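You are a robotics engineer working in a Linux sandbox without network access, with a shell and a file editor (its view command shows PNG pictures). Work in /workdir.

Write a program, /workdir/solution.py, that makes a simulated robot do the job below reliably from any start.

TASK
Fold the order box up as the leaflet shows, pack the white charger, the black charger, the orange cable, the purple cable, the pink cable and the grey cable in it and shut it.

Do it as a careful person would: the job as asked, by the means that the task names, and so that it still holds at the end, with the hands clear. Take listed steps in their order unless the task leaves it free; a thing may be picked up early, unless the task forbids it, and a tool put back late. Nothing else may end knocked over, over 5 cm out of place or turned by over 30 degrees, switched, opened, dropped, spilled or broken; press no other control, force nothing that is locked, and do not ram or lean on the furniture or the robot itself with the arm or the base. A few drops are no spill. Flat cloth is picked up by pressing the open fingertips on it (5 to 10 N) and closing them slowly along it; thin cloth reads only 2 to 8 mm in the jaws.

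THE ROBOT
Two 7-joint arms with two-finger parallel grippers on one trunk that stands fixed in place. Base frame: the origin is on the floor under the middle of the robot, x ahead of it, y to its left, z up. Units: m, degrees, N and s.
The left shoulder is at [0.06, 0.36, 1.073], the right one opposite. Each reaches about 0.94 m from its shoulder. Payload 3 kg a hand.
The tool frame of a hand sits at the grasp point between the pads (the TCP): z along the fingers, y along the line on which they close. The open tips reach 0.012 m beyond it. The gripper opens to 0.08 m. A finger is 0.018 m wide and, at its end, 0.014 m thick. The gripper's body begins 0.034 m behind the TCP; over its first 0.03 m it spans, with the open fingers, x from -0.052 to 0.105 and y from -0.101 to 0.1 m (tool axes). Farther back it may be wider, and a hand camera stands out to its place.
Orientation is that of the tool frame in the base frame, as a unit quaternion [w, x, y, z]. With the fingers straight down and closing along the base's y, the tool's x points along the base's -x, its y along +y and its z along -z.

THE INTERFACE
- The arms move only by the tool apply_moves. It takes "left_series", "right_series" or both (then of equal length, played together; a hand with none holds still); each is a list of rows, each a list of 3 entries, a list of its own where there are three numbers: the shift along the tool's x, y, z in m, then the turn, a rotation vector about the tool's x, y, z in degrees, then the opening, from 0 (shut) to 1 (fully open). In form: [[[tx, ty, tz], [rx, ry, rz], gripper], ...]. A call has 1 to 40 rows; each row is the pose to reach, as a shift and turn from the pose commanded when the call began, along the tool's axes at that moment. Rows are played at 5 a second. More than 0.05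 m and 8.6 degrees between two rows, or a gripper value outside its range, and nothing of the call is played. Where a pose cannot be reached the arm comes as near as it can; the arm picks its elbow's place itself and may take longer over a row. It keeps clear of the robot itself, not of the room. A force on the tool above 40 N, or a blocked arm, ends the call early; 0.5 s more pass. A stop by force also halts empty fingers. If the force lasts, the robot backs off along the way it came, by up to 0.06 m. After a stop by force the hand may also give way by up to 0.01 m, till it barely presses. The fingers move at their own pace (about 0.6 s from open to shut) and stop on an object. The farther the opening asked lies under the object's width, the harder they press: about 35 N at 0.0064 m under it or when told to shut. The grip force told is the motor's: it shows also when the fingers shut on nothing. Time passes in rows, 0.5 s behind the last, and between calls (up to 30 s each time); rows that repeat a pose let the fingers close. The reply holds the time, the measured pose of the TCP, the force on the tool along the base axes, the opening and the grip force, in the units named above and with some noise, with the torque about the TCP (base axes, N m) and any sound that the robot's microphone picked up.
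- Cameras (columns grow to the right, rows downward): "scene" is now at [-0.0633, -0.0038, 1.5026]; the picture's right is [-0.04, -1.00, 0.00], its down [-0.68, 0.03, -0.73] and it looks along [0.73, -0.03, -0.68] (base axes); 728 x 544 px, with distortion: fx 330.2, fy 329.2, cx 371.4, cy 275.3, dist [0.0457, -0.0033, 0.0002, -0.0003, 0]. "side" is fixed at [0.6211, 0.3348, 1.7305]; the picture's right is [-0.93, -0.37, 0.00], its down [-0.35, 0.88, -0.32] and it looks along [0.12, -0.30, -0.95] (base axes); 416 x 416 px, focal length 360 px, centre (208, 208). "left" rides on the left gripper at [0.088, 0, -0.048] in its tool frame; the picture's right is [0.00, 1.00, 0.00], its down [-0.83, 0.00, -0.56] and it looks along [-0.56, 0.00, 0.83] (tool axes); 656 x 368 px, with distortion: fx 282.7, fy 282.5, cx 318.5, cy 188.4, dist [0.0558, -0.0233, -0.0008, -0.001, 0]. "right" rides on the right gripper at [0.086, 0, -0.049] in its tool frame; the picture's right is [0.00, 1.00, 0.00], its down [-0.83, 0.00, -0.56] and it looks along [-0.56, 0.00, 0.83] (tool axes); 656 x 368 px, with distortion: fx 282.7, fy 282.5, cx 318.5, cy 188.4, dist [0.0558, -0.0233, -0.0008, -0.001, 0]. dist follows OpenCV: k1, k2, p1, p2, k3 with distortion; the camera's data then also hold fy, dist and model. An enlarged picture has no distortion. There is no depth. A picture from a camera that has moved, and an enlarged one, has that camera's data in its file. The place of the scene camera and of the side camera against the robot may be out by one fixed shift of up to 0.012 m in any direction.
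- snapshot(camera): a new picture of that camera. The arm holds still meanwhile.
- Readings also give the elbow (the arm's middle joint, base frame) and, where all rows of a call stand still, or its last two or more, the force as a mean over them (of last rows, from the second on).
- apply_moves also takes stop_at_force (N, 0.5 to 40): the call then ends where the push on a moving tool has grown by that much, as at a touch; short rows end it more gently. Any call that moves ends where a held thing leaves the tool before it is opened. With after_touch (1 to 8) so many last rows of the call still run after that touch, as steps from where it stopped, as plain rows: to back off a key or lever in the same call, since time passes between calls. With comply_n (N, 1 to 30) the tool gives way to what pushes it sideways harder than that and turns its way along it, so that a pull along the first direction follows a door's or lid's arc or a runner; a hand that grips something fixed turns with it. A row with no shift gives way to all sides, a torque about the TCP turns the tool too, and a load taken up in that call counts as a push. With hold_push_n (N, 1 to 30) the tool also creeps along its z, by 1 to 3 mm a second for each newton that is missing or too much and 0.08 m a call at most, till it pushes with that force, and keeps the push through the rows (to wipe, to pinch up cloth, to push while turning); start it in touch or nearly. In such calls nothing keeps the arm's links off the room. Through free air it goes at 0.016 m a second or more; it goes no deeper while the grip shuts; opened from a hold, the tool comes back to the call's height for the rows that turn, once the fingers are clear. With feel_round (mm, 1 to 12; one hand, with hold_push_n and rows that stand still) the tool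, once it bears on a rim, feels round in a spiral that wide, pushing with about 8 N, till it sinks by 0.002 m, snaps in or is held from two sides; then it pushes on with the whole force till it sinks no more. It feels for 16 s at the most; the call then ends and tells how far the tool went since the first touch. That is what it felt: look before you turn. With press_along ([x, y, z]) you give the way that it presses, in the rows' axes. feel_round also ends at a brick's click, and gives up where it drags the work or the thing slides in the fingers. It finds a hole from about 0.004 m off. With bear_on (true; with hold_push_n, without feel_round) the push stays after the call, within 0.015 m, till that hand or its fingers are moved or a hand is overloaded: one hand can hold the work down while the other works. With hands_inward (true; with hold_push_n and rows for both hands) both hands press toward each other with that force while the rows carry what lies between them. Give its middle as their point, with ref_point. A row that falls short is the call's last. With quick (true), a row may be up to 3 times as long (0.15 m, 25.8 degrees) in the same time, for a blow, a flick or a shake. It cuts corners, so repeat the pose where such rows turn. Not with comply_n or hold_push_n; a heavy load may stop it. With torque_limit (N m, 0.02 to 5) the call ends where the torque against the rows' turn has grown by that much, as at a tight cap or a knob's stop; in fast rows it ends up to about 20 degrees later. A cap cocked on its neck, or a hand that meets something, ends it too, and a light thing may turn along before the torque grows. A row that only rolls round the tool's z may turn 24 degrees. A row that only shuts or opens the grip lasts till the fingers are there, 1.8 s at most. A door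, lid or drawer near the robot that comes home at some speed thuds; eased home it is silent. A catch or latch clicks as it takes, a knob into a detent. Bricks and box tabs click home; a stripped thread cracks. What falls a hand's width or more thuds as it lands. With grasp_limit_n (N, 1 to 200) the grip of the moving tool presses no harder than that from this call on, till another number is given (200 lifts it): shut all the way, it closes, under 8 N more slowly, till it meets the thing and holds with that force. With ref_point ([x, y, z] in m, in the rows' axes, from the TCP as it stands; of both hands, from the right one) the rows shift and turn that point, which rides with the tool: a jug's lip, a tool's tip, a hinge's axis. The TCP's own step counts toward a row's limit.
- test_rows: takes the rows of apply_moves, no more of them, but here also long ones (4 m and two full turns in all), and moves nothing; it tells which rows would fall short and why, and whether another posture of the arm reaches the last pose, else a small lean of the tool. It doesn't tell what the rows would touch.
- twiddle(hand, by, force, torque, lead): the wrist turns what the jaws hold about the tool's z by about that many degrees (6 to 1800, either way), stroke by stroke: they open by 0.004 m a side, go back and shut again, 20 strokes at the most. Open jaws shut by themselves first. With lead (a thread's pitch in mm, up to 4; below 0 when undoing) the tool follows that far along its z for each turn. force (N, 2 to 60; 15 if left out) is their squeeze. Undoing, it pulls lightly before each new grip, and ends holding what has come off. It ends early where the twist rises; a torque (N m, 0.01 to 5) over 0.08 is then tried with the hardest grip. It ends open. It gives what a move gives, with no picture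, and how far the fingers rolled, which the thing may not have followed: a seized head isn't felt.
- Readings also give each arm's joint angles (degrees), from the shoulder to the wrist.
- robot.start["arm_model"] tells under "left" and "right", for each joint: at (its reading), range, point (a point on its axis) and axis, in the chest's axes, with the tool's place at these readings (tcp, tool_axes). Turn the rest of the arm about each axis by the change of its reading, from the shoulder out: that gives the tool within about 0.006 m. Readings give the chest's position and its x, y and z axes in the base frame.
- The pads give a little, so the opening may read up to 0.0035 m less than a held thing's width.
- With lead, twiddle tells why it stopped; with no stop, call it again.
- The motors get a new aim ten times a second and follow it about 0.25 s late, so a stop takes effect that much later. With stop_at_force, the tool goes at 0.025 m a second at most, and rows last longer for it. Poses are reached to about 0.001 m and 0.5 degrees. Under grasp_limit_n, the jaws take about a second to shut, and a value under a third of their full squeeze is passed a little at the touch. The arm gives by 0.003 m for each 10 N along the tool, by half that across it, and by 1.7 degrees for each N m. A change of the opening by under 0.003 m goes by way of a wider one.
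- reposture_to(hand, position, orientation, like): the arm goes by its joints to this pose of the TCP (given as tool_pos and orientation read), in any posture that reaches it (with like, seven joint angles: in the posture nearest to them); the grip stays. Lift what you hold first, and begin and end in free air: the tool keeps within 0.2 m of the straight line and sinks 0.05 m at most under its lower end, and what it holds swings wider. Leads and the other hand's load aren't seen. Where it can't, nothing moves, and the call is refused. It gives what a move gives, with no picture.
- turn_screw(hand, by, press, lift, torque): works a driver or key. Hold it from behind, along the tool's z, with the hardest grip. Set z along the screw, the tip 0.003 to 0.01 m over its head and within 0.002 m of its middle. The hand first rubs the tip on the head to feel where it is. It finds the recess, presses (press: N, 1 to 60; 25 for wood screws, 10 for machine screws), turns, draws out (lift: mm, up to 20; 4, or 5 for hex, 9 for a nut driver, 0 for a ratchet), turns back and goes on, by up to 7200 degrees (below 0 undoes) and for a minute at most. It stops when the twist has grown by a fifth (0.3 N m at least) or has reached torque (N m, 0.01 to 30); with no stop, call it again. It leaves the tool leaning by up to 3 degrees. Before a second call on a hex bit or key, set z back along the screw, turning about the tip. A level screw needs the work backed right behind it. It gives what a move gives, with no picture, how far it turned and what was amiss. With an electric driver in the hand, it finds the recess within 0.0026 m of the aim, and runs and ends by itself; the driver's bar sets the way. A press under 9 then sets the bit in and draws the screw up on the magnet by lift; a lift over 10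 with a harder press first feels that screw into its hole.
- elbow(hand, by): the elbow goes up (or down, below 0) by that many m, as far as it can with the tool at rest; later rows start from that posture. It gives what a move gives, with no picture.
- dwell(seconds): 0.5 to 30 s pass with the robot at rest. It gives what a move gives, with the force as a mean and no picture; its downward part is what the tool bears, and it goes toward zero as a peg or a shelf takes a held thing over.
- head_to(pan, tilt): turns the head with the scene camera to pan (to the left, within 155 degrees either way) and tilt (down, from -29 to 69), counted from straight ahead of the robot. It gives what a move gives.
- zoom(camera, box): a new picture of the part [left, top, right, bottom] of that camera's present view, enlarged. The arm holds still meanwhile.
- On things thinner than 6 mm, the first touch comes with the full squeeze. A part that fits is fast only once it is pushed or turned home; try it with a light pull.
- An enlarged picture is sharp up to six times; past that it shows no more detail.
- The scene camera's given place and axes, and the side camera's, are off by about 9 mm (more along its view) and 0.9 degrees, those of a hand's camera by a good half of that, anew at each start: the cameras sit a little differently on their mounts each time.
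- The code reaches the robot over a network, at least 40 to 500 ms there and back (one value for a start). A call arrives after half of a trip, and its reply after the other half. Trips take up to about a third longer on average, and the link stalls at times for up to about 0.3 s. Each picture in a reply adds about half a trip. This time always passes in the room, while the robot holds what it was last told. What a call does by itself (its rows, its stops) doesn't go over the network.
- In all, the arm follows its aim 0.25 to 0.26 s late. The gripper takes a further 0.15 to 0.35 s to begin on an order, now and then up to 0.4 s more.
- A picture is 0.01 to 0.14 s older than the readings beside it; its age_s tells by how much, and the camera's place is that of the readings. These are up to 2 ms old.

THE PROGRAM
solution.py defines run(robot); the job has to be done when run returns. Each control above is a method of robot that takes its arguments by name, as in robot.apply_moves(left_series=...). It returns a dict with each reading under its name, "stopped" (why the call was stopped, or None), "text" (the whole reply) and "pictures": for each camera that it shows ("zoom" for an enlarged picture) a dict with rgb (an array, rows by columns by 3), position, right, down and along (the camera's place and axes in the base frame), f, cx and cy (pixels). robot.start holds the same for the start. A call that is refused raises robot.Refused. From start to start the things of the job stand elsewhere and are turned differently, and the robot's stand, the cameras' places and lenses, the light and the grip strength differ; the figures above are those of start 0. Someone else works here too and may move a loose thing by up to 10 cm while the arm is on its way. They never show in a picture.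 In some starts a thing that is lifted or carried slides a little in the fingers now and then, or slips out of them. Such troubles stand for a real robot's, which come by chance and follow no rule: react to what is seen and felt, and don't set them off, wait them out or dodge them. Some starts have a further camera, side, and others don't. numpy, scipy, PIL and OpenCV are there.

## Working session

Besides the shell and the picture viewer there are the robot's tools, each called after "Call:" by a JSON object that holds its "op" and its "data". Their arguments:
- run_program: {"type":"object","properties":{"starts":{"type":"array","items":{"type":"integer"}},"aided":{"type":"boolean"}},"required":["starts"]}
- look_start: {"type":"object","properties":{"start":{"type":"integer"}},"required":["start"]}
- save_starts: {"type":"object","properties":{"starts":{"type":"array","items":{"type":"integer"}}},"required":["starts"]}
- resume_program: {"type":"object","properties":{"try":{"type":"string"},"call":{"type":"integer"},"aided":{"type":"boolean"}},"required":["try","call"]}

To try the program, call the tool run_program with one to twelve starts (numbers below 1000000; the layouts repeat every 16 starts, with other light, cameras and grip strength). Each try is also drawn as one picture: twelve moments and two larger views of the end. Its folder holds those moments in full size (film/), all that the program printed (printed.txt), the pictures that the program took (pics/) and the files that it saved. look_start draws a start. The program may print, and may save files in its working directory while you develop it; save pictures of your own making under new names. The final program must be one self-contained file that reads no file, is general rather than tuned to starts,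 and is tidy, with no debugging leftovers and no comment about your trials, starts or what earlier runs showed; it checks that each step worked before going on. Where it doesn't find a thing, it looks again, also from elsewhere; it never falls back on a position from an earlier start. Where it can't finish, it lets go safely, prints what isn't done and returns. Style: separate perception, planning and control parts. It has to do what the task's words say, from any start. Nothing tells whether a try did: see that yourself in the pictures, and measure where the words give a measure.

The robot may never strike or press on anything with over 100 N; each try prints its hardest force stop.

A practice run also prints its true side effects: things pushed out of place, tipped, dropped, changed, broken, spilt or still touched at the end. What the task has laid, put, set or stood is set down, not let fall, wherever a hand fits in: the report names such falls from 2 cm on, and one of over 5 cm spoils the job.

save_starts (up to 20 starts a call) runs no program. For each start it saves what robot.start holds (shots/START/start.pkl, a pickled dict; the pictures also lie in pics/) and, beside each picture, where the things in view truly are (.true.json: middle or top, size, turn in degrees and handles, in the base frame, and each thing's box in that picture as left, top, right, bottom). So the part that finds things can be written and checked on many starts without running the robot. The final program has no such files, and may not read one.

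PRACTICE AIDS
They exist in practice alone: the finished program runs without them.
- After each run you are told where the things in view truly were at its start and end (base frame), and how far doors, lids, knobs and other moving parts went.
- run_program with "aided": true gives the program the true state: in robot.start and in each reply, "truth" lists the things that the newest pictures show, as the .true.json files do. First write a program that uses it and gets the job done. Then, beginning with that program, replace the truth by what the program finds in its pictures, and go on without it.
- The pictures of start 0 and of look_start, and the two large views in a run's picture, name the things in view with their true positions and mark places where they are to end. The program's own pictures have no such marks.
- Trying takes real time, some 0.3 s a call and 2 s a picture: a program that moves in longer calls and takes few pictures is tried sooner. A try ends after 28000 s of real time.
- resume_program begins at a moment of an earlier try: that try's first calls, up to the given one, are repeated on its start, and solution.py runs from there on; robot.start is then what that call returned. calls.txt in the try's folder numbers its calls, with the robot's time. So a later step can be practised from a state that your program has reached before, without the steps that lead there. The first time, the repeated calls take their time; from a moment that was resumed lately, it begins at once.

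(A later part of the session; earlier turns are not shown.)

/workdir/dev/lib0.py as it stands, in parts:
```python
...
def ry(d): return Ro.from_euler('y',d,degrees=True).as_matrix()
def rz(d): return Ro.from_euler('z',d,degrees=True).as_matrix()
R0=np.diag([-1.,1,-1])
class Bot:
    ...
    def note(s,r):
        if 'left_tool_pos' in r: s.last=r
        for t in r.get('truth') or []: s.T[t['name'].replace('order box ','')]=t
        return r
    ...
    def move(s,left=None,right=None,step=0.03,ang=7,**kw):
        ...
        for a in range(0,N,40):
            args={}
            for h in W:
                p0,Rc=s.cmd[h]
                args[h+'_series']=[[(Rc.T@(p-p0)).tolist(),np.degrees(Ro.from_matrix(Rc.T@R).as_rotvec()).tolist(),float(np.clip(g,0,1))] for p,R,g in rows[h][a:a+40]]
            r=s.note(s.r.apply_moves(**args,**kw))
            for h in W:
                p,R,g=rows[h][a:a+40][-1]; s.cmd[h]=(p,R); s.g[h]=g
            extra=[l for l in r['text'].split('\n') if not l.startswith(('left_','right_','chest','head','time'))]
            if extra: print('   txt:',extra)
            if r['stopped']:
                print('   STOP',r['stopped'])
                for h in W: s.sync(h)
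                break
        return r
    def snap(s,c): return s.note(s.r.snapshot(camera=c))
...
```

View /workdir/pics/a.png

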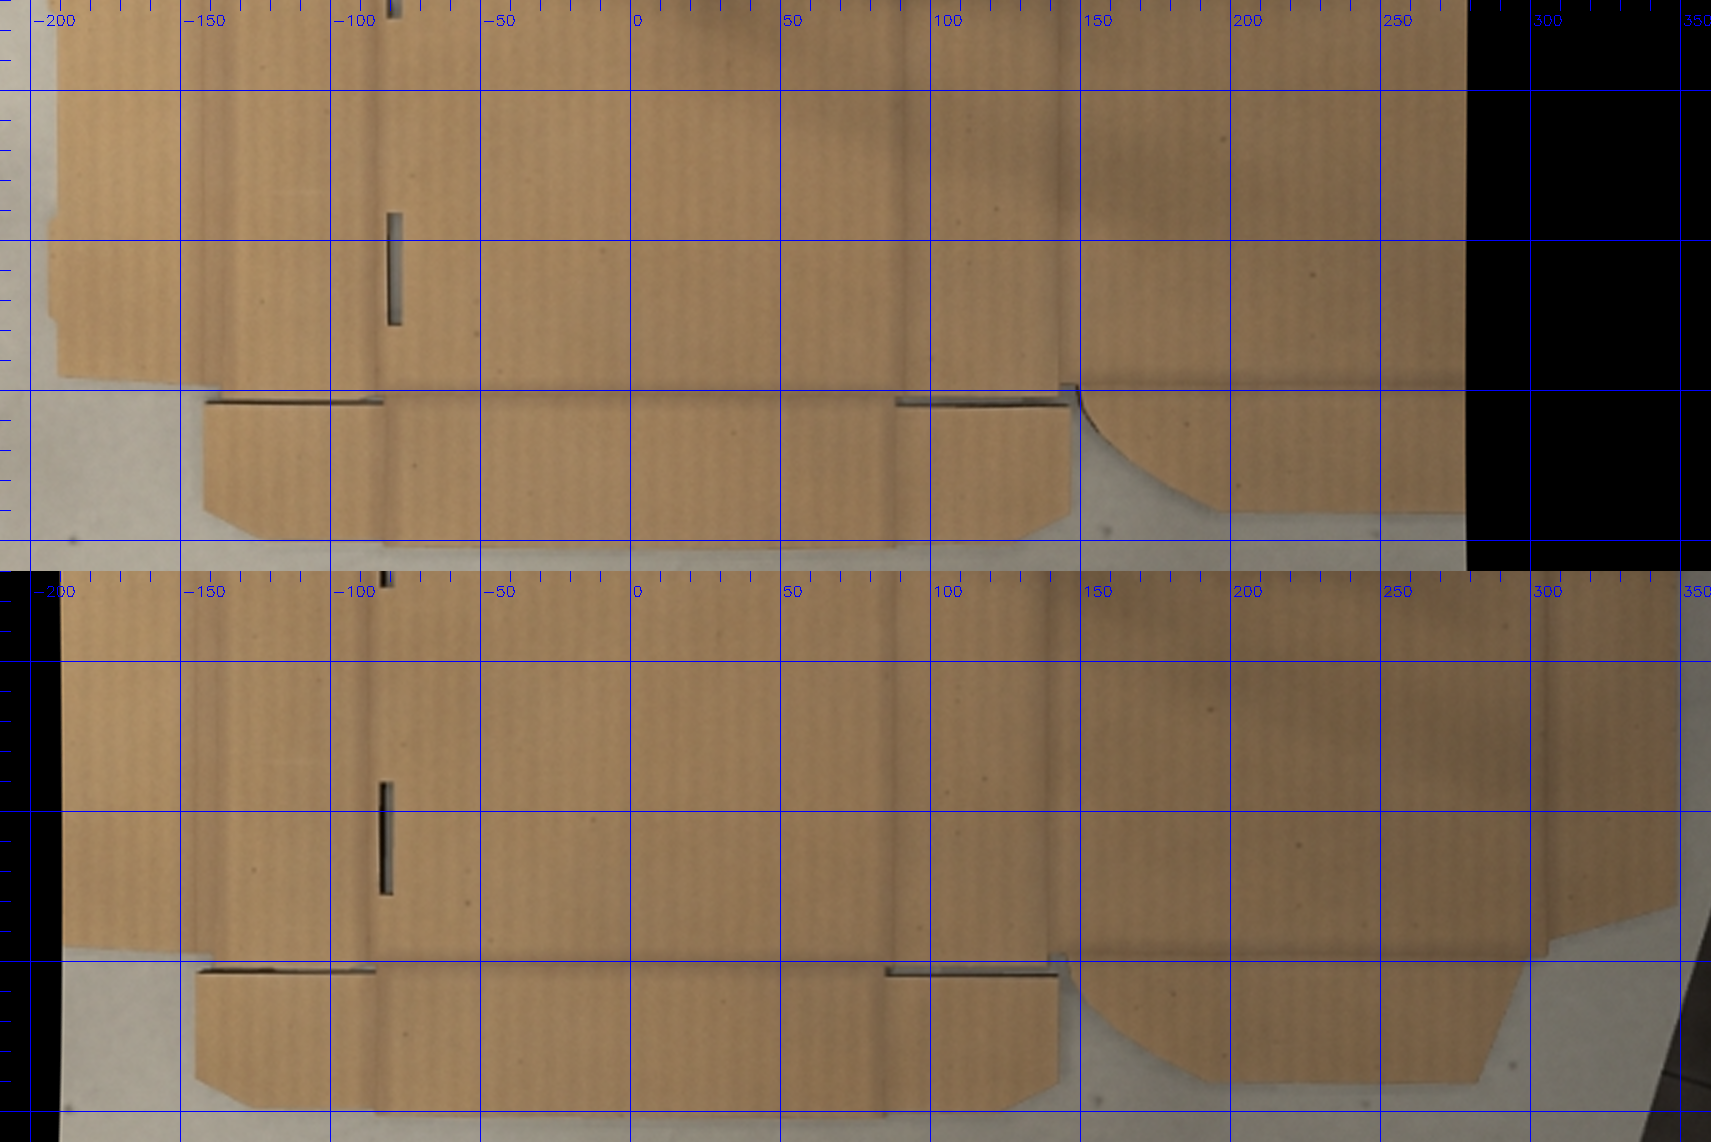

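```bash
cd /workdir && cat >> dev/lib0.py <<'EOF'
SH={'left side':'LS','right side':'RS','left front ear':'LFE','right front ear':'RFE','left back ear':'LBE','right back ear':'RBE','front wall':'FW','wall top':'WT','inner wall':'IW','back wall':'BW','lid':'LID','left lid wing':'LW','right lid wing':'RW','lid flap':'FL'}
def rep(b,tag=''):
    r=b.last; t={x['name'].replace('order box ',''):x for x in r.get('truth') or []}
    bx=b.T['order box']
    s=' '.join(f"{SH[n]}={t[n]['now']:.0f}" for n in SH if n in t)
    hs=''
    for h in('left','right'):
        hs+=f" {h[0]}:{np.round(b.B.inv(r[h+'_tool_pos']),1).tolist()} F{np.round(b.B.R.T@np.array(r.get(h+'_mean force',r[h+'_force'])),1).tolist()} g{r[h+'_finger_gap']*1000:.1f}"
    print(f"{tag} t={r['time_s']} box={np.round(b.B.inv(bx['centre'])).tolist()} {bx['yaw']} tilt {bx['tilt']} | {s} |{hs}")
class Frame:
    def __init__(s,c,yaw): s.o=np.array([c[0],c[1],0.74]); s.R=rz(yaw); s.yaw=yaw
    def __call__(s,x,y,z): return s.o+s.R@np.array([x,y,z])/1000
    def inv(s,p): return s.R.T@(np.array(p)-s.o)*1000
def boxframe(b):
    t=b.T['order box']; b.B=Frame(t['centre'],t['yaw']); return b.B
def sind(a): return np.sin(np.radians(a))
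def cosd(a): return np.cos(np.radians(a))
EOF
sed -i "s/('left_','right_','chest','head','time')/('left_','right_','chest','head','time','left joints allow','right joints allow')/" dev/lib0.py
cat > dev/e2.py <<'EOF'
def run(robot):
    b=Bot(robot); B=boxframe(b)
    RL=B.R@rz(-90)@R0; RR=B.R@rz(90)@R0
    b.move(left=[(B(-40,78,150),RL,0)],right=[(B(-161,-60,150),RR,0)])
    b.snap('left'); b.snap('right')
    b.move(left=[(B(-40,78,25),RL,0)]*4,right=[(B(-60,-60,25),RR,0)]*4); rep(b)
    b.move(left=[(B(-40,78,5),RL,0)],step=0.002,stop_at_force=3); rep(b,'touch')
    print(b.last['text'])
    b.move(right=[(B(-60,-60,5),RR,0)],step=0.001,stop_at_force=2); rep(b,'touch')
    for z in (16,15,14,13,12):
        b.move(right=[(B(-60,-60,z),RR,0)]*5); rep(b,f'z{z}')
    b.move(right=[(B(-60,-60,30),RR,0),(B(-161,-60,30),RR,0),(B(-161,-60,12),RR,0)]); rep(b)
    for x in (-158,-157,-156,-155,-154):
        b.move(right=[(B(x,-60,11.5),RR,0)]*5); rep(b,f'x{x}')
    def arc(a,r=48.5): return (B(-91.5-14-r*cosd(a),-60,11.5+r*sind(a)),RR,0)
    for a0,a1 in((0,5),(5,10),(10,20),(20,30),(30,45),(45,60)):
        b.move(right=[arc(a) for a in np.linspace(a0,a1,5)]+[arc(a1)]*4); rep(b,f'a{a1}')
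    b.snap('left'); b.snap('right')
    b.move(right=[(B(-170,-60,50),RR,0)]); rep(b)
EOF
cat dev/lib0.py dev/e2.py > solution.py
```

```text
(no output)
```

Call:
{"op": "run_program", "data": {"starts": [2], "aided": true}}

```text
start 2: the program ran to its end; ended at 46 s after 26 calls; force stops 2, the hardest at 40 N; side effects: order box is still touched; picture: runs/005_start2/film.png
truly, at the start (base frame, m): order box middle [0.726, 0.013, 0.741], turned 8.0 degrees; white charger middle [0.91, -0.201, 0.752], turned -64.0 degrees; order box inside top [0.725, 0.014, 0.743], turned 8.0 degrees; black charger middle [0.62, -0.296, 0.752], turned -2.0 degrees; orange cable middle [0.661, -0.453, 0.749], turned -118.0 degrees; purple cable middle [0.867, -0.306, 0.749], turned -79.0 degrees; pink cable middle [0.776, -0.293, 0.749], turned 168.0 degrees; grey cable middle [0.639, -0.378, 0.749], turned 163.0 degrees; order box left back ear middle [0.595, 0.106, 0.741], turned to 0.0 degrees (shut 90.0, open 0.0); order box left side middle [0.61, -0.004, 0.741], turned to 0.0 degrees (shut 90.0, open 0.0); order box left lid wing middle [0.589, 0.217, 0.741], turned to 0.0 degrees (shut 90.0, open 0.0); order box left front ear middle [0.626, -0.115, 0.741], turned to -0.0 degrees (shut 90.0, open 0.0); order box back wall middle [0.71, 0.123, 0.741], turned to -0.0 degrees (shut 90.0, open 0.0); order box lid middle [0.695, 0.229, 0.741], turned to 0.0 degrees (shut 90.0, open 0.0); order box inner wall middle [0.75, -0.154, 0.741], turned to -0.0 degrees (shut 90.0, open 0.0); order box front wall middle [0.742, -0.098, 0.741], turned to -0.0 degrees (shut 90.0, open 0.0)
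truly, at the end (base frame, m): order box middle [0.729, 0.013, 0.741], turned 9.0 degrees; white charger middle [0.91, -0.201, 0.752], turned -64.0 degrees; order box inside top [0.728, 0.015, 0.743], turned 9.0 degrees; black charger middle [0.62, -0.296, 0.752], turned -2.0 degrees; orange cable middle [0.661, -0.453, 0.749], turned -118.0 degrees; purple cable middle [0.867, -0.306, 0.749], turned -79.0 degrees; pink cable middle [0.776, -0.293, 0.749], turned 168.0 degrees; grey cable middle [0.639, -0.378, 0.749], turned 163.0 degrees; order box back wall middle [0.712, 0.124, 0.741], turned to 0.0 degrees (shut 90.0, open 0.0); order box left back ear middle [0.597, 0.106, 0.742], turned to 0.0 degrees (shut 90.0, open 0.0); order box left front ear middle [0.63, -0.116, 0.742], turned to 0.0 degrees (shut 90.0, open 0.0); order box left side middle [0.613, -0.004, 0.742], turned to 0.0 degrees (shut 90.0, open 0.0); order box lid middle [0.696, 0.229, 0.741], turned to -0.0 degrees (shut 90.0, open 0.0); order box left lid wing middle [0.591, 0.216, 0.742], turned to 0.0 degrees (shut 90.0, open 0.0); order box right back ear middle [0.827, 0.14, 0.742], turned to 0.0 degrees (shut 90.0, open 0.0); order box right side middle [0.844, 0.03, 0.742], turned to 0.0 degrees (shut 90.0, open 0.0)
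truly, parts that move: order box left back ear turns from 90 (shut) to 0 (open) degrees: 0 at the start, 0 to 0 on the way, 0 at the end; order box left side turns from 90 (shut) to 0 (open) degrees: 0 at the start, 0 to 0 on the way, 0 at the end; order box left lid wing turns from 90 (shut) to 0 (open) degrees: 0 at the start, 0 to 0 on the way, 0 at the end; order box left front ear turns from 90 (shut) to 0 (open) degrees: -0 at the start, -0 to -0 on the way, 0 at the end; order box back wall turns from 90 (shut) to 0 (open) degrees: -0 at the start, -0 to -0 on the way, 0 at the end; order box lid turns from 90 (shut) to 0 (open) degrees: 0 at the start, 0 to 0 on the way, -0 at the end; order box inner wall turns from 90 (shut) to 0 (open) degrees: -0 at the start, -0 to -0 on the way, -0 at the end; order box front wall turns from 90 (shut) to 0 (open) degrees: -0 at the start, -0 to -0 on the way, 0 at the end
 1.0] 8.0 tilt 0 | LS=0 LFE=0 LBE=0 RBE=0 FW=0 BW=0 LID=-0 LW=0 | l:[-39.4, 77.8, 15.2] F[0.1, -0.1, -0.0] g0.0 r:[-156.4, -59.8, 12.1] F[0.2, -1.8, 2.2] g0.0
   txt: ['stops so far: 2, the hardest at 40 N']
x-156 t=27.8 box=[-0.0, -1.0, 1.0] 8.0 tilt 0 | LS=0 LFE=0 LBE=0 RBE=0 FW=0 BW=0 LID=-0 LW=0 | l:[-39.4, 77.8, 15.2] F[0.0, -0.1, 0.1] g0.0 r:[-156.2, -59.5, 12.1] F[-1.0, -3.0, 3.1] g0.0
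   txt: ['stops so far: 2, the hardest at 40 N']
x-155 t=29.3 box=[1.0, -1.0, 1.0] 8.0 tilt 0 | LS=0 LFE=0 LBE=0 RBE=0 FW=0 BW=-0 LID=0 LW=0 | l:[-39.4, 77.8, 15.2] F[-0.0, -0.2, 0.3] g0.0 r:[-155.2, -59.1, 12.3] F[-0.9, -1.6, 3.2] g0.0
   txt: ['stops so far: 2, the hardest at 40 N']
x-154 t=30.9 box=[2.0, -0.0, 1.0] 8.0 tilt 0 | LS=0 LFE=0 LBE=0 RBE=0 FW=0 BW=0 LID=-0 LW=0 | l:[-39.4, 77.8, 15.2] F[0.2, 0.1, 0.2] g0.0 r:[-153.2, -59.8, 12.2] F[-0.4, 0.2, 0.2] g0.0
   txt: ['stops so far: 2, the hardest at 40 N']
a5 t=33.3 box=[2.0, -0.0, 1.0] 9.0 tilt 0 | LS=0 LFE=0 LBE=0 RBE=0 FW=0 BW=0 LID=-0 LW=0 | l:[-39.4, 77.8, 15.2] F[-0.2, 0.2, 0.1] g0.0 r:[-152.4, -60.1, 16.3] F[-0.2, -0.2, -0.1] g0.0
   txt: ['stops so far: 2, the hardest at 40 N']
a10 t=35.6 box=[2.0, -0.0, 1.0] 9.0 tilt 0 | LS=0 LFE=0 LBE=0 RBE=0 FW=0 BW=0 LID=-0 LW=0 | l:[-39.4, 77.8, 15.2] F[-0.1, 0.0, 0.1] g0.0 r:[-153.2, -59.7, 19.5] F[0.2, 0.0, 0.0] g0.0
   txt: ['stops so far: 2, the hardest at 40 N']
a20 t=38.0 box=[2.0, -0.0, 1.0] 9.0 tilt 0 | LS=0 LFE=0 LBE=0 RBE=0 FW=0 BW=0 LID=-0 LW=0 | l:[-39.4, 77.8, 15.2] F[-0.1, 0.1, 0.1] g0.0 r:[-150.5, -59.3, 27.3] F[0.0, -0.0, -0.1] g0.0
   txt: ['stops so far: 2, the hardest at 40 N']
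a30 t=40.4 box=[2.0, -0.0, 1.0] 9.0 tilt 0 | LS=0 LFE=0 LBE=0 RBE=0 FW=0 BW=0 LID=-0 LW=0 | l:[-39.4, 77.8, 15.2] F[-0.1, -0.1, 0.2] g0.0 r:[-147.4, -59.4, 35.9] F[0.1, 0.1, 0.0] g0.0
   txt: ['stops so far: 2, the hardest at 40 N']
a45 t=42.8 box=[2.0, -0.0, 1.0] 9.0 tilt 0 | LS=0 LFE=0 LBE=0 RBE=0 FW=0 BW=0 LID=-0 LW=0 | l:[-39.3, 77.9, 15.2] F[-0.0, -0.1, 0.4] g0.0 r:[-138.7, -60.6, 46.1] F[-0.0, 0.2, -0.0] g0.0
   txt: ['stops so far: 2, the hardest at 40 N']
a60 t=45.1 box=[2.0, -0.0, 1.0] 9.0 tilt 0 | LS=0 LFE=0 LBE=0 RBE=0 FW=0 BW=0 LID=-0 LW=0 | l:[-39.4, 77.8, 15.2] F[0.0, 0.2, 0.1] g0.0 r:[-129.0, -59.5, 54.3] F[-0.0, -0.0, 0.2] g0.0
   txt: ['stops so far: 2, the hardest at 40 N']
 t=46.3 box=[3.0, -0.0, 1.0] 9.0 tilt 0 | LS=0 RS=0 LFE=0 LBE=0 RBE=0 BW=0 LID=-0 LW=0 | l:[-39.3, 77.9, 15.2] F[0.6, 0.3, -0.8] g0.0 r:[-168.9, -58.8, 50.5] F[-0.1, -0.2, -0.5] g0.0
```

```bash
cd /workdir && cat $(ls -d runs/* | tail -1)/printed.txt
```

```text
 t=7.9 box=[0.0, 0.0, 1.0] 8.0 tilt 0 | LS=0 LFE=-0 LBE=0 FW=-0 WT=-0 IW=-0 BW=-0 LID=0 | l:[-42.2, 77.0, 24.7] F[0.2, -0.2, -0.2] g0.0 r:[-61.9, -59.4, 27.4] F[0.2, 0.0, -0.0] g0.0
   txt: ["stopped in row 7 (left hand): the force on the tool changed by as much as was asked; the commanded pose now lies on the row's line, as far along as the tool got"]
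   STOP stopped in row 7 (left hand): the force on the tool changed by as much as was asked; the commanded pose now lies on the row's line, as far along as the tool got
touch t=10.0 box=[0.0, 0.0, 1.0] 8.0 tilt 0 | LS=0 LFE=-0 LBE=0 FW=-0 WT=-0 IW=-0 BW=0 LID=-0 | l:[-39.4, 77.8, 15.2] F[0.6, -0.6, -0.5] g0.0 r:[-61.9, -59.4, 27.4] F[0.3, 0.5, 0.5] g0.0
time_s: 10.0
left_tool_pos: [0.6761, 0.0846, 0.7552]
left_orientation: [0.001, 0.655, 0.755, 0.0]
left_force: [0.7, -0.5, -0.5]
left_ft_torque: [-0.01, 0.01, -0.03]
left_finger_gap: 0.0
left_grip_force: 21.0
left_joint angles: [8.7, 50.3, 17.0, 94.3, -21.0, 38.5, -45.5]
left_elbow: [0.3489, 0.2936, 1.2145]
right_tool_pos: [0.673, -0.0544, 0.7674]
right_orientation: [0.001, 0.753, -0.658, -0.001]
right_force: [0.2, 0.5, 0.5]
right_ft_torque: [0.01, 0.0, 0.01]
right_finger_gap: 0.0
right_grip_force: 21.0
right_joint angles: [14.7, 49.6, 13.4, 92.0, -15.8, 40.5, -62.1]
right_elbow: [0.3395, -0.267, 1.2175]
left joints allow a turn about the tool's z of: [180.0, -10.0]
chest position: [-0.0001, 0.0001, 1.073]
chest axes: [[1.0, 0.0, 0.0], [0.0, 1.0, 0.0], [0.0, 0.0, 1.0]]
head pan, tilt: [-15.6, 43.4]
stopped in row 7 (left hand): the force on the tool changed by as much as was asked; the commanded pose now lies on the row's line, as far along as the tool got
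   txt: ["stopped in row 15 (right hand): the force on the tool changed by as much as was asked; the commanded pose now lies on the row's line, as far along as the tool got"]
   STOP stopped in row 15 (right hand): the force on the tool changed by as much as was asked; the commanded pose now lies on the row's line, as far along as the tool got
touch t=13.6 box=[0.0, 0.0, 1.0] 8.0 tilt 0 | LS=0 LFE=0 LBE=0 FW=0 WT=-0 IW=-0 BW=0 LID=-0 | l:[-39.4, 77.8, 15.2] F[-0.5, -0.2, 0.9] g0.0 r:[-61.2, -59.4, 15.4] F[0.8, -0.2, 0.1] g0.0
z16 t=15.2 box=[0.0, 0.0, 1.0] 8.0 tilt 0 | LS=0 LFE=0 LBE=0 FW=0 WT=-0 IW=-0 BW=0 LID=-0 | l:[-39.4, 77.8, 15.2] F[-0.1, -0.1, 0.4] g0.0 r:[-61.2, -59.5, 15.4] F[0.1, 0.6, 0.1] g0.0
z15 t=16.8 box=[0.0, 0.0, 1.0] 8.0 tilt 0 | LS=0 LFE=0 LBE=0 FW=0 WT=-0 IW=-0 BW=0 LID=-0 | l:[-39.4, 77.8, 15.2] F[-0.3, 0.1, 0.0] g0.0 r:[-60.1, -59.9, 15.5] F[-0.2, -0.2, 0.2] g0.0
z14 t=18.3 box=[0.0, 0.0, 1.0] 8.0 tilt 0 | LS=0 LFE=0 LBE=0 FW=0 WT=-0 IW=-0 BW=0 LID=-0 | l:[-39.4, 77.8, 15.2] F[0.2, -0.1, 0.0] g0.0 r:[-60.1, -59.9, 15.4] F[-0.0, -0.2, 2.3] g0.0
z13 t=19.9 box=[0.0, 0.0, 1.0] 8.0 tilt 0 | LS=0 LFE=0 LBE=0 FW=0 WT=-0 IW=-0 BW=0 LID=-0 | l:[-39.4, 77.8, 15.2] F[0.0, 0.1, 0.2] g0.0 r:[-60.1, -59.9, 15.3] F[-0.7, 0.7, 5.7] g0.0
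z12 t=21.5 box=[0.0, 0.0, 1.0] 8.0 tilt 0 | LS=0 LFE=0 LBE=0 FW=0 WT=-0 IW=-0 BW=0 LID=-0 | l:[-39.4, 77.8, 15.2] F[0.4, 0.2, -0.2] g0.0 r:[-60.1, -59.9, 15.3] F[0.3, 0.4, 7.1] g0.0
   txt: ['stops so far: 1, the hardest at 40 N', 'stopped in row 6 (right hand): the force on the tool passed its limit at 40 N (the readings are from after the stop); the commanded pose is now the measured one']
   STOP stopped in row 6 (right hand): the force on the tool passed its limit at 40 N (the readings are from after the stop); the commanded pose is now the measured one
 t=23.6 box=[-0.0, -1.0, 1.0] 8.0 tilt 0 | LS=0 LFE=0 LBE=0 RBE=0 FW=0 BW=0 LID=-0 LW=0 | l:[-39.2, 77.9, 15.2] F[0.5, -0.7, 1.2] g0.0 r:[-163.8, -62.7, 12.4] F[1.3, 0.0, 0.4] g13.7
   txt: ['stops so far: 2, the hardest at 40 N', 'stopped in row 3 (right hand): the force on the tool passed its limit at 40 N (the readings are from after the stop); the commanded pose is now the measured one']
   STOP stopped in row 3 (right hand): the force on the tool passed its limit at 40 N (the readings are from after the stop); the commanded pose is now the measured one
x-158 t=24.6 box=[-0.0, -1.0, 1.0] 8.0 tilt 0 | LS=0 LFE=0 LBE=0 RBE=0 FW=0 BW=0 LID=-0 LW=0 | l:[-39.3, 77.9, 15.2] F[0.4, -0.2, 0.6] g0.0 r:[-158.3, -61.5, 12.2] F[-1.9, -0.4, 5.0] g0.0
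   txt: ['stops so far: 2, the hardest at 40 N']
x-157 t=26.2 box=[-0.0, -1.0, 1.0] 8.0 tilt 0 | LS=0 LFE=0 LBE=0 RBE=0 FW=0 BW=0 LID=-0 LW=0 | l:[-39.4, 77.8, 15.2] F[0.1, -0.1, -0.0] g0.0 r:[-156.4, -59.8, 12.1] F[0.2, -1.8, 2.2] g0.0
   txt: ['stops so far: 2, the hardest at 40 N']
x-156 t=27.8 box=[-0.0, -1.0, 1.0] 8.0 tilt 0 | LS=0 LFE=0 LBE=0 RBE=0 FW=0 BW=0 LID=-0 LW=0 | l:[-39.4, 77.8, 15.2] F[0.0, -0.1, 0.1] g0.0 r:[-156.2, -59.5, 12.1] F[-1.0, -3.0, 3.1] g0.0
   txt: ['stops so far: 2, the hardest at 40 N']
x-155 t=29.3 box=[1.0, -1.0, 1.0] 8.0 tilt 0 | LS=0 LFE=0 LBE=0 RBE=0 FW=0 BW=-0 LID=0 LW=0 | l:[-39.4, 77.8, 15.2] F[-0.0, -0.2, 0.3] g0.0 r:[-155.2, -59.1, 12.3] F[-0.9, -1.6, 3.2] g0.0
   txt: ['stops so far: 2, the hardest at 40 N']
x-154 t=30.9 box=[2.0, -0.0, 1.0] 8.0 tilt 0 | LS=0 LFE=0 LBE=0 RBE=0 FW=0 BW=0 LID=-0 LW=0 | l:[-39.4, 77.8, 15.2] F[0.2, 0.1, 0.2] g0.0 r:[-153.2, -59.8, 12.2] F[-0.4, 0.2, 0.2] g0.0
   txt: ['stops so far: 2, the hardest at 40 N']
a5 t=33.3 box=[2.0, -0.0, 1.0] 9.0 tilt 0 | LS=0 LFE=0 LBE=0 RBE=0 FW=0 BW=0 LID=-0 LW=0 | l:[-39.4, 77.8, 15.2] F[-0.2, 0.2, 0.1] g0.0 r:[-152.4, -60.1, 16.3] F[-0.2, -0.2, -0.1] g0.0
   txt: ['stops so far: 2, the hardest at 40 N']
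a10 t=35.6 box=[2.0, -0.0, 1.0] 9.0 tilt 0 | LS=0 LFE=0 LBE=0 RBE=0 FW=0 BW=0 LID=-0 LW=0 | l:[-39.4, 77.8, 15.2] F[-0.1, 0.0, 0.1] g0.0 r:[-153.2, -59.7, 19.5] F[0.2, 0.0, 0.0] g0.0
   txt: ['stops so far: 2, the hardest at 40 N']
a20 t=38.0 box=[2.0, -0.0, 1.0] 9.0 tilt 0 | LS=0 LFE=0 LBE=0 RBE=0 FW=0 BW=0 LID=-0 LW=0 | l:[-39.4, 77.8, 15.2] F[-0.1, 0.1, 0.1] g0.0 r:[-150.5, -59.3, 27.3] F[0.0, -0.0, -0.1] g0.0
   txt: ['stops so far: 2, the hardest at 40 N']
a30 t=40.4 box=[2.0, -0.0, 1.0] 9.0 tilt 0 | LS=0 LFE=0 LBE=0 RBE=0 FW=0 BW=0 LID=-0 LW=0 | l:[-39.4, 77.8, 15.2] F[-0.1, -0.1, 0.2] g0.0 r:[-147.4, -59.4, 35.9] F[0.1, 0.1, 0.0] g0.0
   txt: ['stops so far: 2, the hardest at 40 N']
a45 t=42.8 box=[2.0, -0.0, 1.0] 9.0 tilt 0 | LS=0 LFE=0 LBE=0 RBE=0 FW=0 BW=0 LID=-0 LW=0 | l:[-39.3, 77.9, 15.2] F[-0.0, -0.1, 0.4] g0.0 r:[-138.7, -60.6, 46.1] F[-0.0, 0.2, -0.0] g0.0
   txt: ['stops so far: 2, the hardest at 40 N']
a60 t=45.1 box=[2.0, -0.0, 1.0] 9.0 tilt 0 | LS=0 LFE=0 LBE=0 RBE=0 FW=0 BW=0 LID=-0 LW=0 | l:[-39.4, 77.8, 15.2] F[0.0, 0.2, 0.1] g0.0 r:[-129.0, -59.5, 54.3] F[-0.0, -0.0, 0.2] g0.0
   txt: ['stops so far: 2, the hardest at 40 N']
 t=46.3 box=[3.0, -0.0, 1.0] 9.0 tilt 0 | LS=0 RS=0 LFE=0 LBE=0 RBE=0 BW=0 LID=-0 LW=0 | l:[-39.3, 77.9, 15.2] F[0.6, 0.3, -0.8] g0.0 r:[-168.9, -58.8, 50.5] F[-0.1, -0.2, -0.5] g0.0
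```

```bash
cd /workdir && cat >> dev/lib0.py <<'EOF'
import builtins
def print(*a):
    with open('log.txt','a') as f: builtins.print(*a,file=f)
EOF
sed -i "s/'left joints allow',/'left joints allow','stops so far','stopped in',/; s/print('   STOP',r\['stopped'\])/print('   STOP',r['stopped'][:110])/" dev/lib0.py
cat > dev/e2.py <<'EOF'
def run(robot):
    b=Bot(robot); B=boxframe(b)
    RL=B.R@rz(-90)@R0; RR=B.R@rz(90)@R0
    b.move(left=[(B(-40,78,150),RL,0)],right=[(B(-161,-40,150),RR,0)])
    b.snap('left'); b.snap('right')
    b.move(left=[(B(-40,78,35),RL,0.5)]*3,right=[(B(-161,-40,35),RR,0)]*3); rep(b)
    b.move(left=[(B(-40,78,9),RL,0.5)]*3,right=[(B(-161,-40,11.5),RR,0)]*3,step=0.004); rep(b)
    for x in (-156,-155,-154,-153):
        b.move(right=[(B(x,-40,12),RR,0)]*5,step=0.002); rep(b,f'x{x}')
    def arc(a,r=47.5): return (B(-91.5-14-r*cosd(a),-40,12+r*sind(a)),RR,0)
    for a0,a1 in((0,5),(5,10),(10,20),(20,30),(30,45),(45,60)):
        b.move(right=[arc(a) for a in np.linspace(a0,a1,5)]+[arc(a1)]*4); rep(b,f'a{a1}')
    b.snap('left'); b.snap('right')
    b.move(right=[(B(-170,-40,50),RR,0)]); rep(b)
    for x in (-106,-96,-86):
        b.move(right=[(B(-170,-40,40),RR,0),(B(x,-40,40),RR,0)]+[(None,None,None)]*5,step=0.008); rep(b,f'x{x}')
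        b.move(right=[(B(-170,-40,40),RR,0)],step=0.015); rep(b)
    for i in range(3):
        b.note(robot.dwell(seconds=5)); rep(b)
EOF
cat dev/lib0.py dev/e2.py > solution.py
```

```text
(no output)
```

Call:
{"op": "run_program", "data": {"starts": [2], "aided": true}}

```text
start 2: the program ran to its end; ended at 63 s after 27 calls; force stops 0; side effects: order box is still touched; picture: runs/006_start2/film.png
truly, at the start (base frame, m): order box middle [0.726, 0.013, 0.741], turned 8.0 degrees; white charger middle [0.91, -0.201, 0.752], turned -64.0 degrees; order box inside top [0.725, 0.014, 0.743], turned 8.0 degrees; black charger middle [0.62, -0.296, 0.752], turned -2.0 degrees; orange cable middle [0.661, -0.453, 0.749], turned -118.0 degrees; purple cable middle [0.867, -0.306, 0.749], turned -79.0 degrees; pink cable middle [0.776, -0.293, 0.749], turned 168.0 degrees; grey cable middle [0.639, -0.378, 0.749], turned 163.0 degrees; order box left back ear middle [0.595, 0.106, 0.741], turned to 0.0 degrees (shut 90.0, open 0.0); order box left side middle [0.61, -0.004, 0.741], turned to 0.0 degrees (shut 90.0, open 0.0); order box left lid wing middle [0.589, 0.217, 0.741], turned to 0.0 degrees (shut 90.0, open 0.0); order box left front ear middle [0.626, -0.115, 0.741], turned to -0.0 degrees (shut 90.0, open 0.0); order box back wall middle [0.71, 0.123, 0.741], turned to -0.0 degrees (shut 90.0, open 0.0); order box lid middle [0.695, 0.229, 0.741], turned to 0.0 degrees (shut 90.0, open 0.0); order box inner wall middle [0.75, -0.154, 0.741], turned to -0.0 degrees (shut 90.0, open 0.0); order box front wall middle [0.742, -0.098, 0.741], turned to -0.0 degrees (shut 90.0, open 0.0)
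truly, at the end (base frame, m): order box middle [0.728, 0.012, 0.741], turned 8.0 degrees; white charger middle [0.91, -0.201, 0.752], turned -64.0 degrees; order box inside top [0.727, 0.014, 0.743], turned 8.0 degrees; black charger middle [0.62, -0.296, 0.752], turned -2.0 degrees; orange cable middle [0.661, -0.453, 0.749], turned -118.0 degrees; purple cable middle [0.867, -0.306, 0.749], turned -79.0 degrees; pink cable middle [0.776, -0.293, 0.749], turned 168.0 degrees; grey cable middle [0.639, -0.378, 0.749], turned 163.0 degrees; order box back wall middle [0.712, 0.123, 0.741], turned to 0.1 degrees (shut 90.0, open 0.0); order box left side middle [0.612, -0.005, 0.742], turned to 1.3 degrees (shut 90.0, open 0.0); order box left back ear middle [0.596, 0.105, 0.742], turned to 0.0 degrees (shut 90.0, open 0.0); order box left front ear middle [0.628, -0.116, 0.742], turned to -0.0 degrees (shut 90.0, open 0.0); order box lid middle [0.696, 0.228, 0.742], turned to -0.1 degrees (shut 90.0, open 0.0); order box left lid wing middle [0.59, 0.216, 0.742], turned to 0.0 degrees (shut 90.0, open 0.0); order box right back ear middle [0.827, 0.139, 0.742], turned to 0.1 degrees (shut 90.0, open 0.0); order box right side middle [0.843, 0.029, 0.742], turned to 0.0 degrees (shut 90.0, open 0.0)
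truly, parts that move: order box left back ear turns from 90 (shut) to 0 (open) degrees: 0 at the start, 0 to 0.1 on the way, 0 at the end; order box left side turns from 90 (shut) to 0 (open) degrees: 0 at the start, 0 to 2.6 on the way, 1.3 at the end; order box left lid wing turns from 90 (shut) to 0 (open) degrees: 0 at the start, 0 to 0 on the way, 0 at the end; order box left front ear turns from 90 (shut) to 0 (open) degrees: -0 at the start, -0 to -0 on the way, -0 at the end; order box back wall turns from 90 (shut) to 0 (open) degrees: -0 at the start, -0 to 0.1 on the way, 0.1 at the end; order box lid turns from 90 (shut) to 0 (open) degrees: 0 at the start, -0.1 to 0 on the way, -0.1 at the end; order box inner wall turns from 90 (shut) to 0 (open) degrees: -0 at the start, -0 to -0 on the way, -0 at the end; order box front wall turns from 90 (shut) to 0 (open) degrees: -0 at the start, -0 to -0 on the way, -0 at the end
```

```bash
cd /workdir && cat $(ls -d runs/* | tail -1)/log.txt
```

```text
 t=5.4 box=[0.0, 0.0, 1.0] 8.0 tilt 0 | LS=0 RS=0 LFE=-0 LBE=0 RBE=0 BW=-0 LID=0 LW=0 | l:[-40.3, 78.1, 34.9] F[0.4, -0.4, -0.4] g39.8 r:[-160.9, -40.8, 33.0] F[0.1, -0.1, -0.5] g0.0
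 t=7.8 box=[-0.0, -1.0, 1.0] 8.0 tilt 0 | LS=0 RS=0 LFE=-0 LBE=0 RBE=0 BW=0 LID=-0 LW=0 | l:[-40.4, 76.6, 15.0] F[-3.7, 3.0, 12.2] g39.9 r:[-161.1, -40.6, 12.4] F[-0.0, -0.3, 0.8] g0.0
x-156 t=9.7 box=[1.0, -1.0, 1.0] 8.0 tilt 0 | LS=0 LFE=-0 LBE=0 RBE=0 FW=-0 BW=0 LID=-0 LW=0 | l:[-40.4, 76.5, 15.0] F[-3.5, 2.3, 12.0] g39.9 r:[-156.9, -40.2, 12.4] F[-1.6, -0.2, 1.7] g0.0
x-155 t=11.3 box=[1.0, -1.0, 1.0] 8.0 tilt 0 | LS=0 LFE=-0 LBE=0 RBE=0 FW=-0 BW=0 LID=-0 LW=0 | l:[-40.3, 76.3, 15.0] F[-3.5, 2.4, 11.8] g39.9 r:[-156.0, -39.8, 12.6] F[-0.2, 0.4, 0.0] g0.0
x-154 t=12.9 box=[1.0, -1.0, 1.0] 8.0 tilt 0 | LS=0 LFE=-0 LBE=0 RBE=0 FW=-0 BW=0 LID=-0 LW=0 | l:[-40.2, 76.3, 15.0] F[-3.1, 2.5, 11.7] g39.9 r:[-154.8, -39.3, 12.4] F[-0.8, -0.5, 1.7] g0.0
x-153 t=14.4 box=[1.0, -1.0, 1.0] 8.0 tilt 0 | LS=0 LFE=-0 LBE=0 RBE=0 FW=-0 BW=0 LID=-0 LW=0 | l:[-40.2, 76.3, 15.1] F[-2.8, 2.3, 11.5] g39.9 r:[-154.8, -39.3, 12.4] F[-2.5, -0.5, 2.5] g0.0
a5 t=16.8 box=[1.0, -1.0, 1.0] 8.0 tilt 0 | LS=3 LFE=-0 LBE=0 RBE=0 FW=-0 BW=0 LID=-0 LW=0 | l:[-39.7, 76.1, 15.2] F[-2.0, 1.7, 11.1] g39.9 r:[-153.3, -40.4, 17.1] F[-0.9, -0.1, -0.9] g0.0
a10 t=19.2 box=[1.0, -1.0, 1.0] 8.0 tilt 0 | LS=1 LFE=-0 LBE=0 RBE=0 FW=-0 BW=0 LID=-0 LW=0 | l:[-39.7, 76.1, 15.2] F[-1.6, 1.3, 11.4] g39.9 r:[-152.1, -40.6, 20.6] F[0.1, -0.1, -0.0] g0.0
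a20 t=21.6 box=[1.0, -1.0, 1.0] 8.0 tilt 0 | LS=1 LFE=-0 LBE=0 RBE=0 FW=-0 BW=0 LID=-0 LW=0 | l:[-39.6, 76.1, 15.2] F[-1.8, 1.2, 11.0] g39.9 r:[-151.1, -39.9, 27.3] F[-0.2, -0.0, 0.0] g0.0
a30 t=23.9 box=[1.0, -1.0, 1.0] 8.0 tilt 0 | LS=1 LFE=-0 LBE=0 RBE=0 FW=-0 BW=0 LID=-0 LW=0 | l:[-39.6, 76.1, 15.2] F[-1.6, 1.2, 11.1] g39.9 r:[-146.8, -40.1, 34.7] F[-0.1, -0.0, 0.1] g0.0
a45 t=26.3 box=[1.0, -1.0, 1.0] 8.0 tilt 0 | LS=1 LFE=-0 LBE=0 RBE=0 FW=-0 BW=0 LID=-0 LW=0 | l:[-39.6, 76.1, 15.2] F[-1.4, 1.5, 11.2] g39.9 r:[-139.6, -40.5, 45.5] F[-0.0, -0.2, -0.1] g0.0
a60 t=28.7 box=[1.0, -1.0, 1.0] 8.0 tilt 0 | LS=1 LFE=-0 LBE=0 RBE=0 FW=-0 BW=0 LID=-0 LW=0 | l:[-39.6, 76.1, 15.2] F[-1.6, 1.5, 11.2] g39.9 r:[-129.4, -40.6, 53.6] F[0.1, 0.1, -0.1] g0.0
 t=29.9 box=[1.0, -1.0, 1.0] 8.0 tilt 0 | LS=1 RS=0 LFE=-0 LBE=0 RBE=0 BW=0 LID=-0 LW=0 | l:[-39.5, 75.9, 15.2] F[-0.3, 0.8, 9.7] g39.9 r:[-169.3, -41.0, 50.2] F[-0.2, 0.8, -0.4] g0.0
x-106 t=33.5 box=[1.0, -1.0, 1.0] 8.0 tilt 0 | LS=1 LFE=-0 LBE=0 FW=-0 WT=-0 BW=0 LID=-0 LW=0 | l:[-39.5, 75.9, 15.2] F[-1.4, 1.1, 10.8] g39.8 r:[-107.4, -40.0, 40.3] F[0.2, -0.0, 0.0] g0.0
 t=35.0 box=[1.0, -1.0, 1.0] 8.0 tilt 0 | LS=1 RS=0 LFE=-0 LBE=0 RBE=0 BW=0 LID=-0 LW=0 | l:[-39.5, 75.9, 15.2] F[-1.0, 1.1, 10.3] g39.8 r:[-172.3, -39.9, 39.4] F[0.6, 0.1, 0.2] g0.0
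x-96 t=39.1 box=[1.0, -1.0, 1.0] 8.0 tilt 0 | LS=1 LFE=-0 LBE=0 FW=-0 WT=-0 BW=0 LID=-0 LW=0 | l:[-39.5, 75.9, 15.2] F[-1.0, 0.6, 10.8] g39.8 r:[-96.0, -40.1, 40.6] F[0.2, -0.2, 0.0] g0.0
 t=40.7 box=[1.0, -1.0, 1.0] 8.0 tilt 0 | LS=1 RS=0 LFE=-0 LBE=0 RBE=0 BW=0 LID=-0 LW=0 | l:[-39.4, 75.9, 15.2] F[-1.2, 1.0, 10.5] g39.8 r:[-170.2, -41.9, 40.2] F[0.1, -0.1, -0.1] g0.0
x-86 t=45.0 box=[2.0, -1.0, 1.0] 8.0 tilt 0 | LS=1 LFE=-0 LBE=0 FW=-0 WT=-0 BW=0 LID=-0 LW=0 | l:[-39.4, 75.9, 15.2] F[-1.2, 0.9, 10.6] g39.8 r:[-87.0, -39.6, 38.9] F[0.3, -0.3, 0.0] g0.0
 t=46.7 box=[2.0, -1.0, 1.0] 8.0 tilt 0 | LS=1 RS=0 LFE=-0 LBE=0 RBE=0 BW=0 LID=-0 LW=0 | l:[-39.4, 75.9, 15.3] F[-0.2, 1.3, 10.0] g39.8 r:[-170.4, -39.7, 40.6] F[0.2, -0.1, -0.8] g0.0
 t=52.3 box=[2.0, -1.0, 1.0] 8.0 tilt 0 | LS=1 RS=0 LFE=-0 LBE=0 RBE=0 BW=0 LID=-0 LW=0 | l:[-39.4, 75.9, 15.2] F[-1.1, 1.0, 10.7] g39.8 r:[-170.5, -39.3, 40.9] F[-0.1, -0.0, 0.0] g0.0
 t=57.9 box=[2.0, -1.0, 1.0] 8.0 tilt 0 | LS=1 RS=0 LFE=-0 LBE=0 RBE=0 BW=0 LID=-0 LW=0 | l:[-39.4, 75.9, 15.2] F[-1.0, 0.8, 10.8] g39.8 r:[-170.5, -39.3, 40.9] F[0.0, 0.0, -0.2] g0.0
 t=63.4 box=[2.0, -1.0, 1.0] 8.0 tilt 0 | LS=1 RS=0 LFE=-0 LBE=0 RBE=0 BW=0 LID=-0 LW=0 | l:[-39.3, 75.8, 15.2] F[-0.9, 0.8, 10.7] g39.8 r:[-170.5, -39.4, 40.9] F[0.1, -0.1, 0.0] g0.0
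```

```bash
cd /workdir && cat > dev/e2.py <<'EOF'
W=[(None,None,None)]
def run(robot):
    b=Bot(robot); B=boxframe(b)
    RL=B.R@rz(-90)@R0
    def pad(x,y,z,t,g=1):
        R=ry(-t); p=np.array([x,y,z])+R@np.array([40*g,0,12.2])
        return (B(*p),B.R@R@rz(90)@R0,g)
    b.move(left=[(B(0,76,150),RL,1)],right=[pad(-147,-45,100,3)])
    b.snap('left'); b.snap('right')
    b.move(left=[(B(0,76,35),RL,1)]*3,right=[pad(-147,-45,20,3)]*3); rep(b)
    b.move(left=[(B(0,76,6),RL,1)]*3,right=[pad(-147,-45,0.3,3)]*3,step=0.004); rep(b)
    for x in (-142,-140,-139):
        b.move(right=[pad(x,-45,0.5,3)]*4,step=0.002); rep(b,f'x{x}')
    def arc(a,r=47): return pad(-91.5-r*cosd(a),-45,0.5+r*sind(a),3+a*0.3)
    for a0,a1 in((0,10),(10,20),(20,30),(30,45),(45,60)):
        b.move(right=[arc(a) for a in np.linspace(a0,a1,4)]+[arc(a1)]*3); rep(b,f'a{a1}')
    b.snap('left'); b.snap('right')
    b.move(right=[pad(-150,-45,30,3)]); rep(b)
    for x in (-105,-93,-83,-73):
        b.move(right=[pad(-150,-45,10,3),pad(-130,-45,10,3),pad(-110,-45,25,3),pad(x,-45,25,3)]+W*5,step=0.008); rep(b,f'x{x}')
        b.move(right=[pad(-150,-45,30,3)],step=0.015); rep(b)
    for i in range(3):
        b.note(robot.dwell(seconds=5)); rep(b)
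EOF
cat dev/lib0.py dev/e2.py > solution.py
```

```text
(no output)
```

Call:
{"op": "run_program", "data": {"starts": [2], "aided": true}}

```text
start 2: the program ran to its end; ended at 65 s after 27 calls; force stops 0; side effects: order box is still touched; picture: runs/007_start2/film.png
truly, at the start (base frame, m): order box middle [0.726, 0.013, 0.741], turned 8.0 degrees; white charger middle [0.91, -0.201, 0.752], turned -64.0 degrees; order box inside top [0.725, 0.014, 0.743], turned 8.0 degrees; black charger middle [0.62, -0.296, 0.752], turned -2.0 degrees; orange cable middle [0.661, -0.453, 0.749], turned -118.0 degrees; purple cable middle [0.867, -0.306, 0.749], turned -79.0 degrees; pink cable middle [0.776, -0.293, 0.749], turned 168.0 degrees; grey cable middle [0.639, -0.378, 0.749], turned 163.0 degrees; order box left back ear middle [0.595, 0.106, 0.741], turned to 0.0 degrees (shut 90.0, open 0.0); order box left side middle [0.61, -0.004, 0.741], turned to 0.0 degrees (shut 90.0, open 0.0); order box left lid wing middle [0.589, 0.217, 0.741], turned to 0.0 degrees (shut 90.0, open 0.0); order box left front ear middle [0.626, -0.115, 0.741], turned to -0.0 degrees (shut 90.0, open 0.0); order box back wall middle [0.71, 0.123, 0.741], turned to -0.0 degrees (shut 90.0, open 0.0); order box lid middle [0.695, 0.229, 0.741], turned to 0.0 degrees (shut 90.0, open 0.0); order box inner wall middle [0.75, -0.154, 0.741], turned to -0.0 degrees (shut 90.0, open 0.0); order box front wall middle [0.742, -0.098, 0.741], turned to -0.0 degrees (shut 90.0, open 0.0)
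truly, at the end (base frame, m): order box middle [0.728, 0.012, 0.741], turned 8.0 degrees; white charger middle [0.91, -0.201, 0.752], turned -64.0 degrees; order box inside top [0.728, 0.014, 0.743], turned 8.0 degrees; black charger middle [0.62, -0.296, 0.752], turned -2.0 degrees; orange cable middle [0.661, -0.453, 0.749], turned -118.0 degrees; purple cable middle [0.867, -0.306, 0.749], turned -79.0 degrees; pink cable middle [0.776, -0.293, 0.749], turned 168.0 degrees; grey cable middle [0.639, -0.378, 0.749], turned 163.0 degrees; order box back wall middle [0.712, 0.123, 0.741], turned to 0.1 degrees (shut 90.0, open 0.0); order box left side middle [0.613, -0.004, 0.742], turned to 1.4 degrees (shut 90.0, open 0.0); order box left front ear middle [0.629, -0.116, 0.742], turned to -0.0 degrees (shut 90.0, open 0.0); order box right back ear middle [0.828, 0.139, 0.742], turned to 0.1 degrees (shut 90.0, open 0.0); order box left back ear middle [0.597, 0.106, 0.742], turned to 0.0 degrees (shut 90.0, open 0.0); order box front wall middle [0.744, -0.098, 0.742], turned to -0.0 degrees (shut 90.0, open 0.0); order box right side middle [0.844, 0.029, 0.742], turned to 0.1 degrees (shut 90.0, open 0.0); order box lid middle [0.697, 0.228, 0.742], turned to -0.1 degrees (shut 90.0, open 0.0)
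truly, parts that move: order box left back ear turns from 90 (shut) to 0 (open) degrees: 0 at the start, 0 to 0.1 on the way, 0 at the end; order box left side turns from 90 (shut) to 0 (open) degrees: 0 at the start, 0 to 1.5 on the way, 1.4 at the end; order box left lid wing turns from 90 (shut) to 0 (open) degrees: 0 at the start, 0 to 0 on the way, 0 at the end; order box left front ear turns from 90 (shut) to 0 (open) degrees: -0 at the start, -0 to -0 on the way, -0 at the end; order box back wall turns from 90 (shut) to 0 (open) degrees: -0 at the start, -0 to 0.1 on the way, 0.1 at the end; order box lid turns from 90 (shut) to 0 (open) degrees: 0 at the start, -0.1 to 0 on the way, -0.1 at the end; order box inner wall turns from 90 (shut) to 0 (open) degrees: -0 at the start, -0 to -0 on the way, -0 at the end; order box front wall turns from 90 (shut) to 0 (open) degrees: -0 at the start, -0 to -0 on the way, -0 at the end
```

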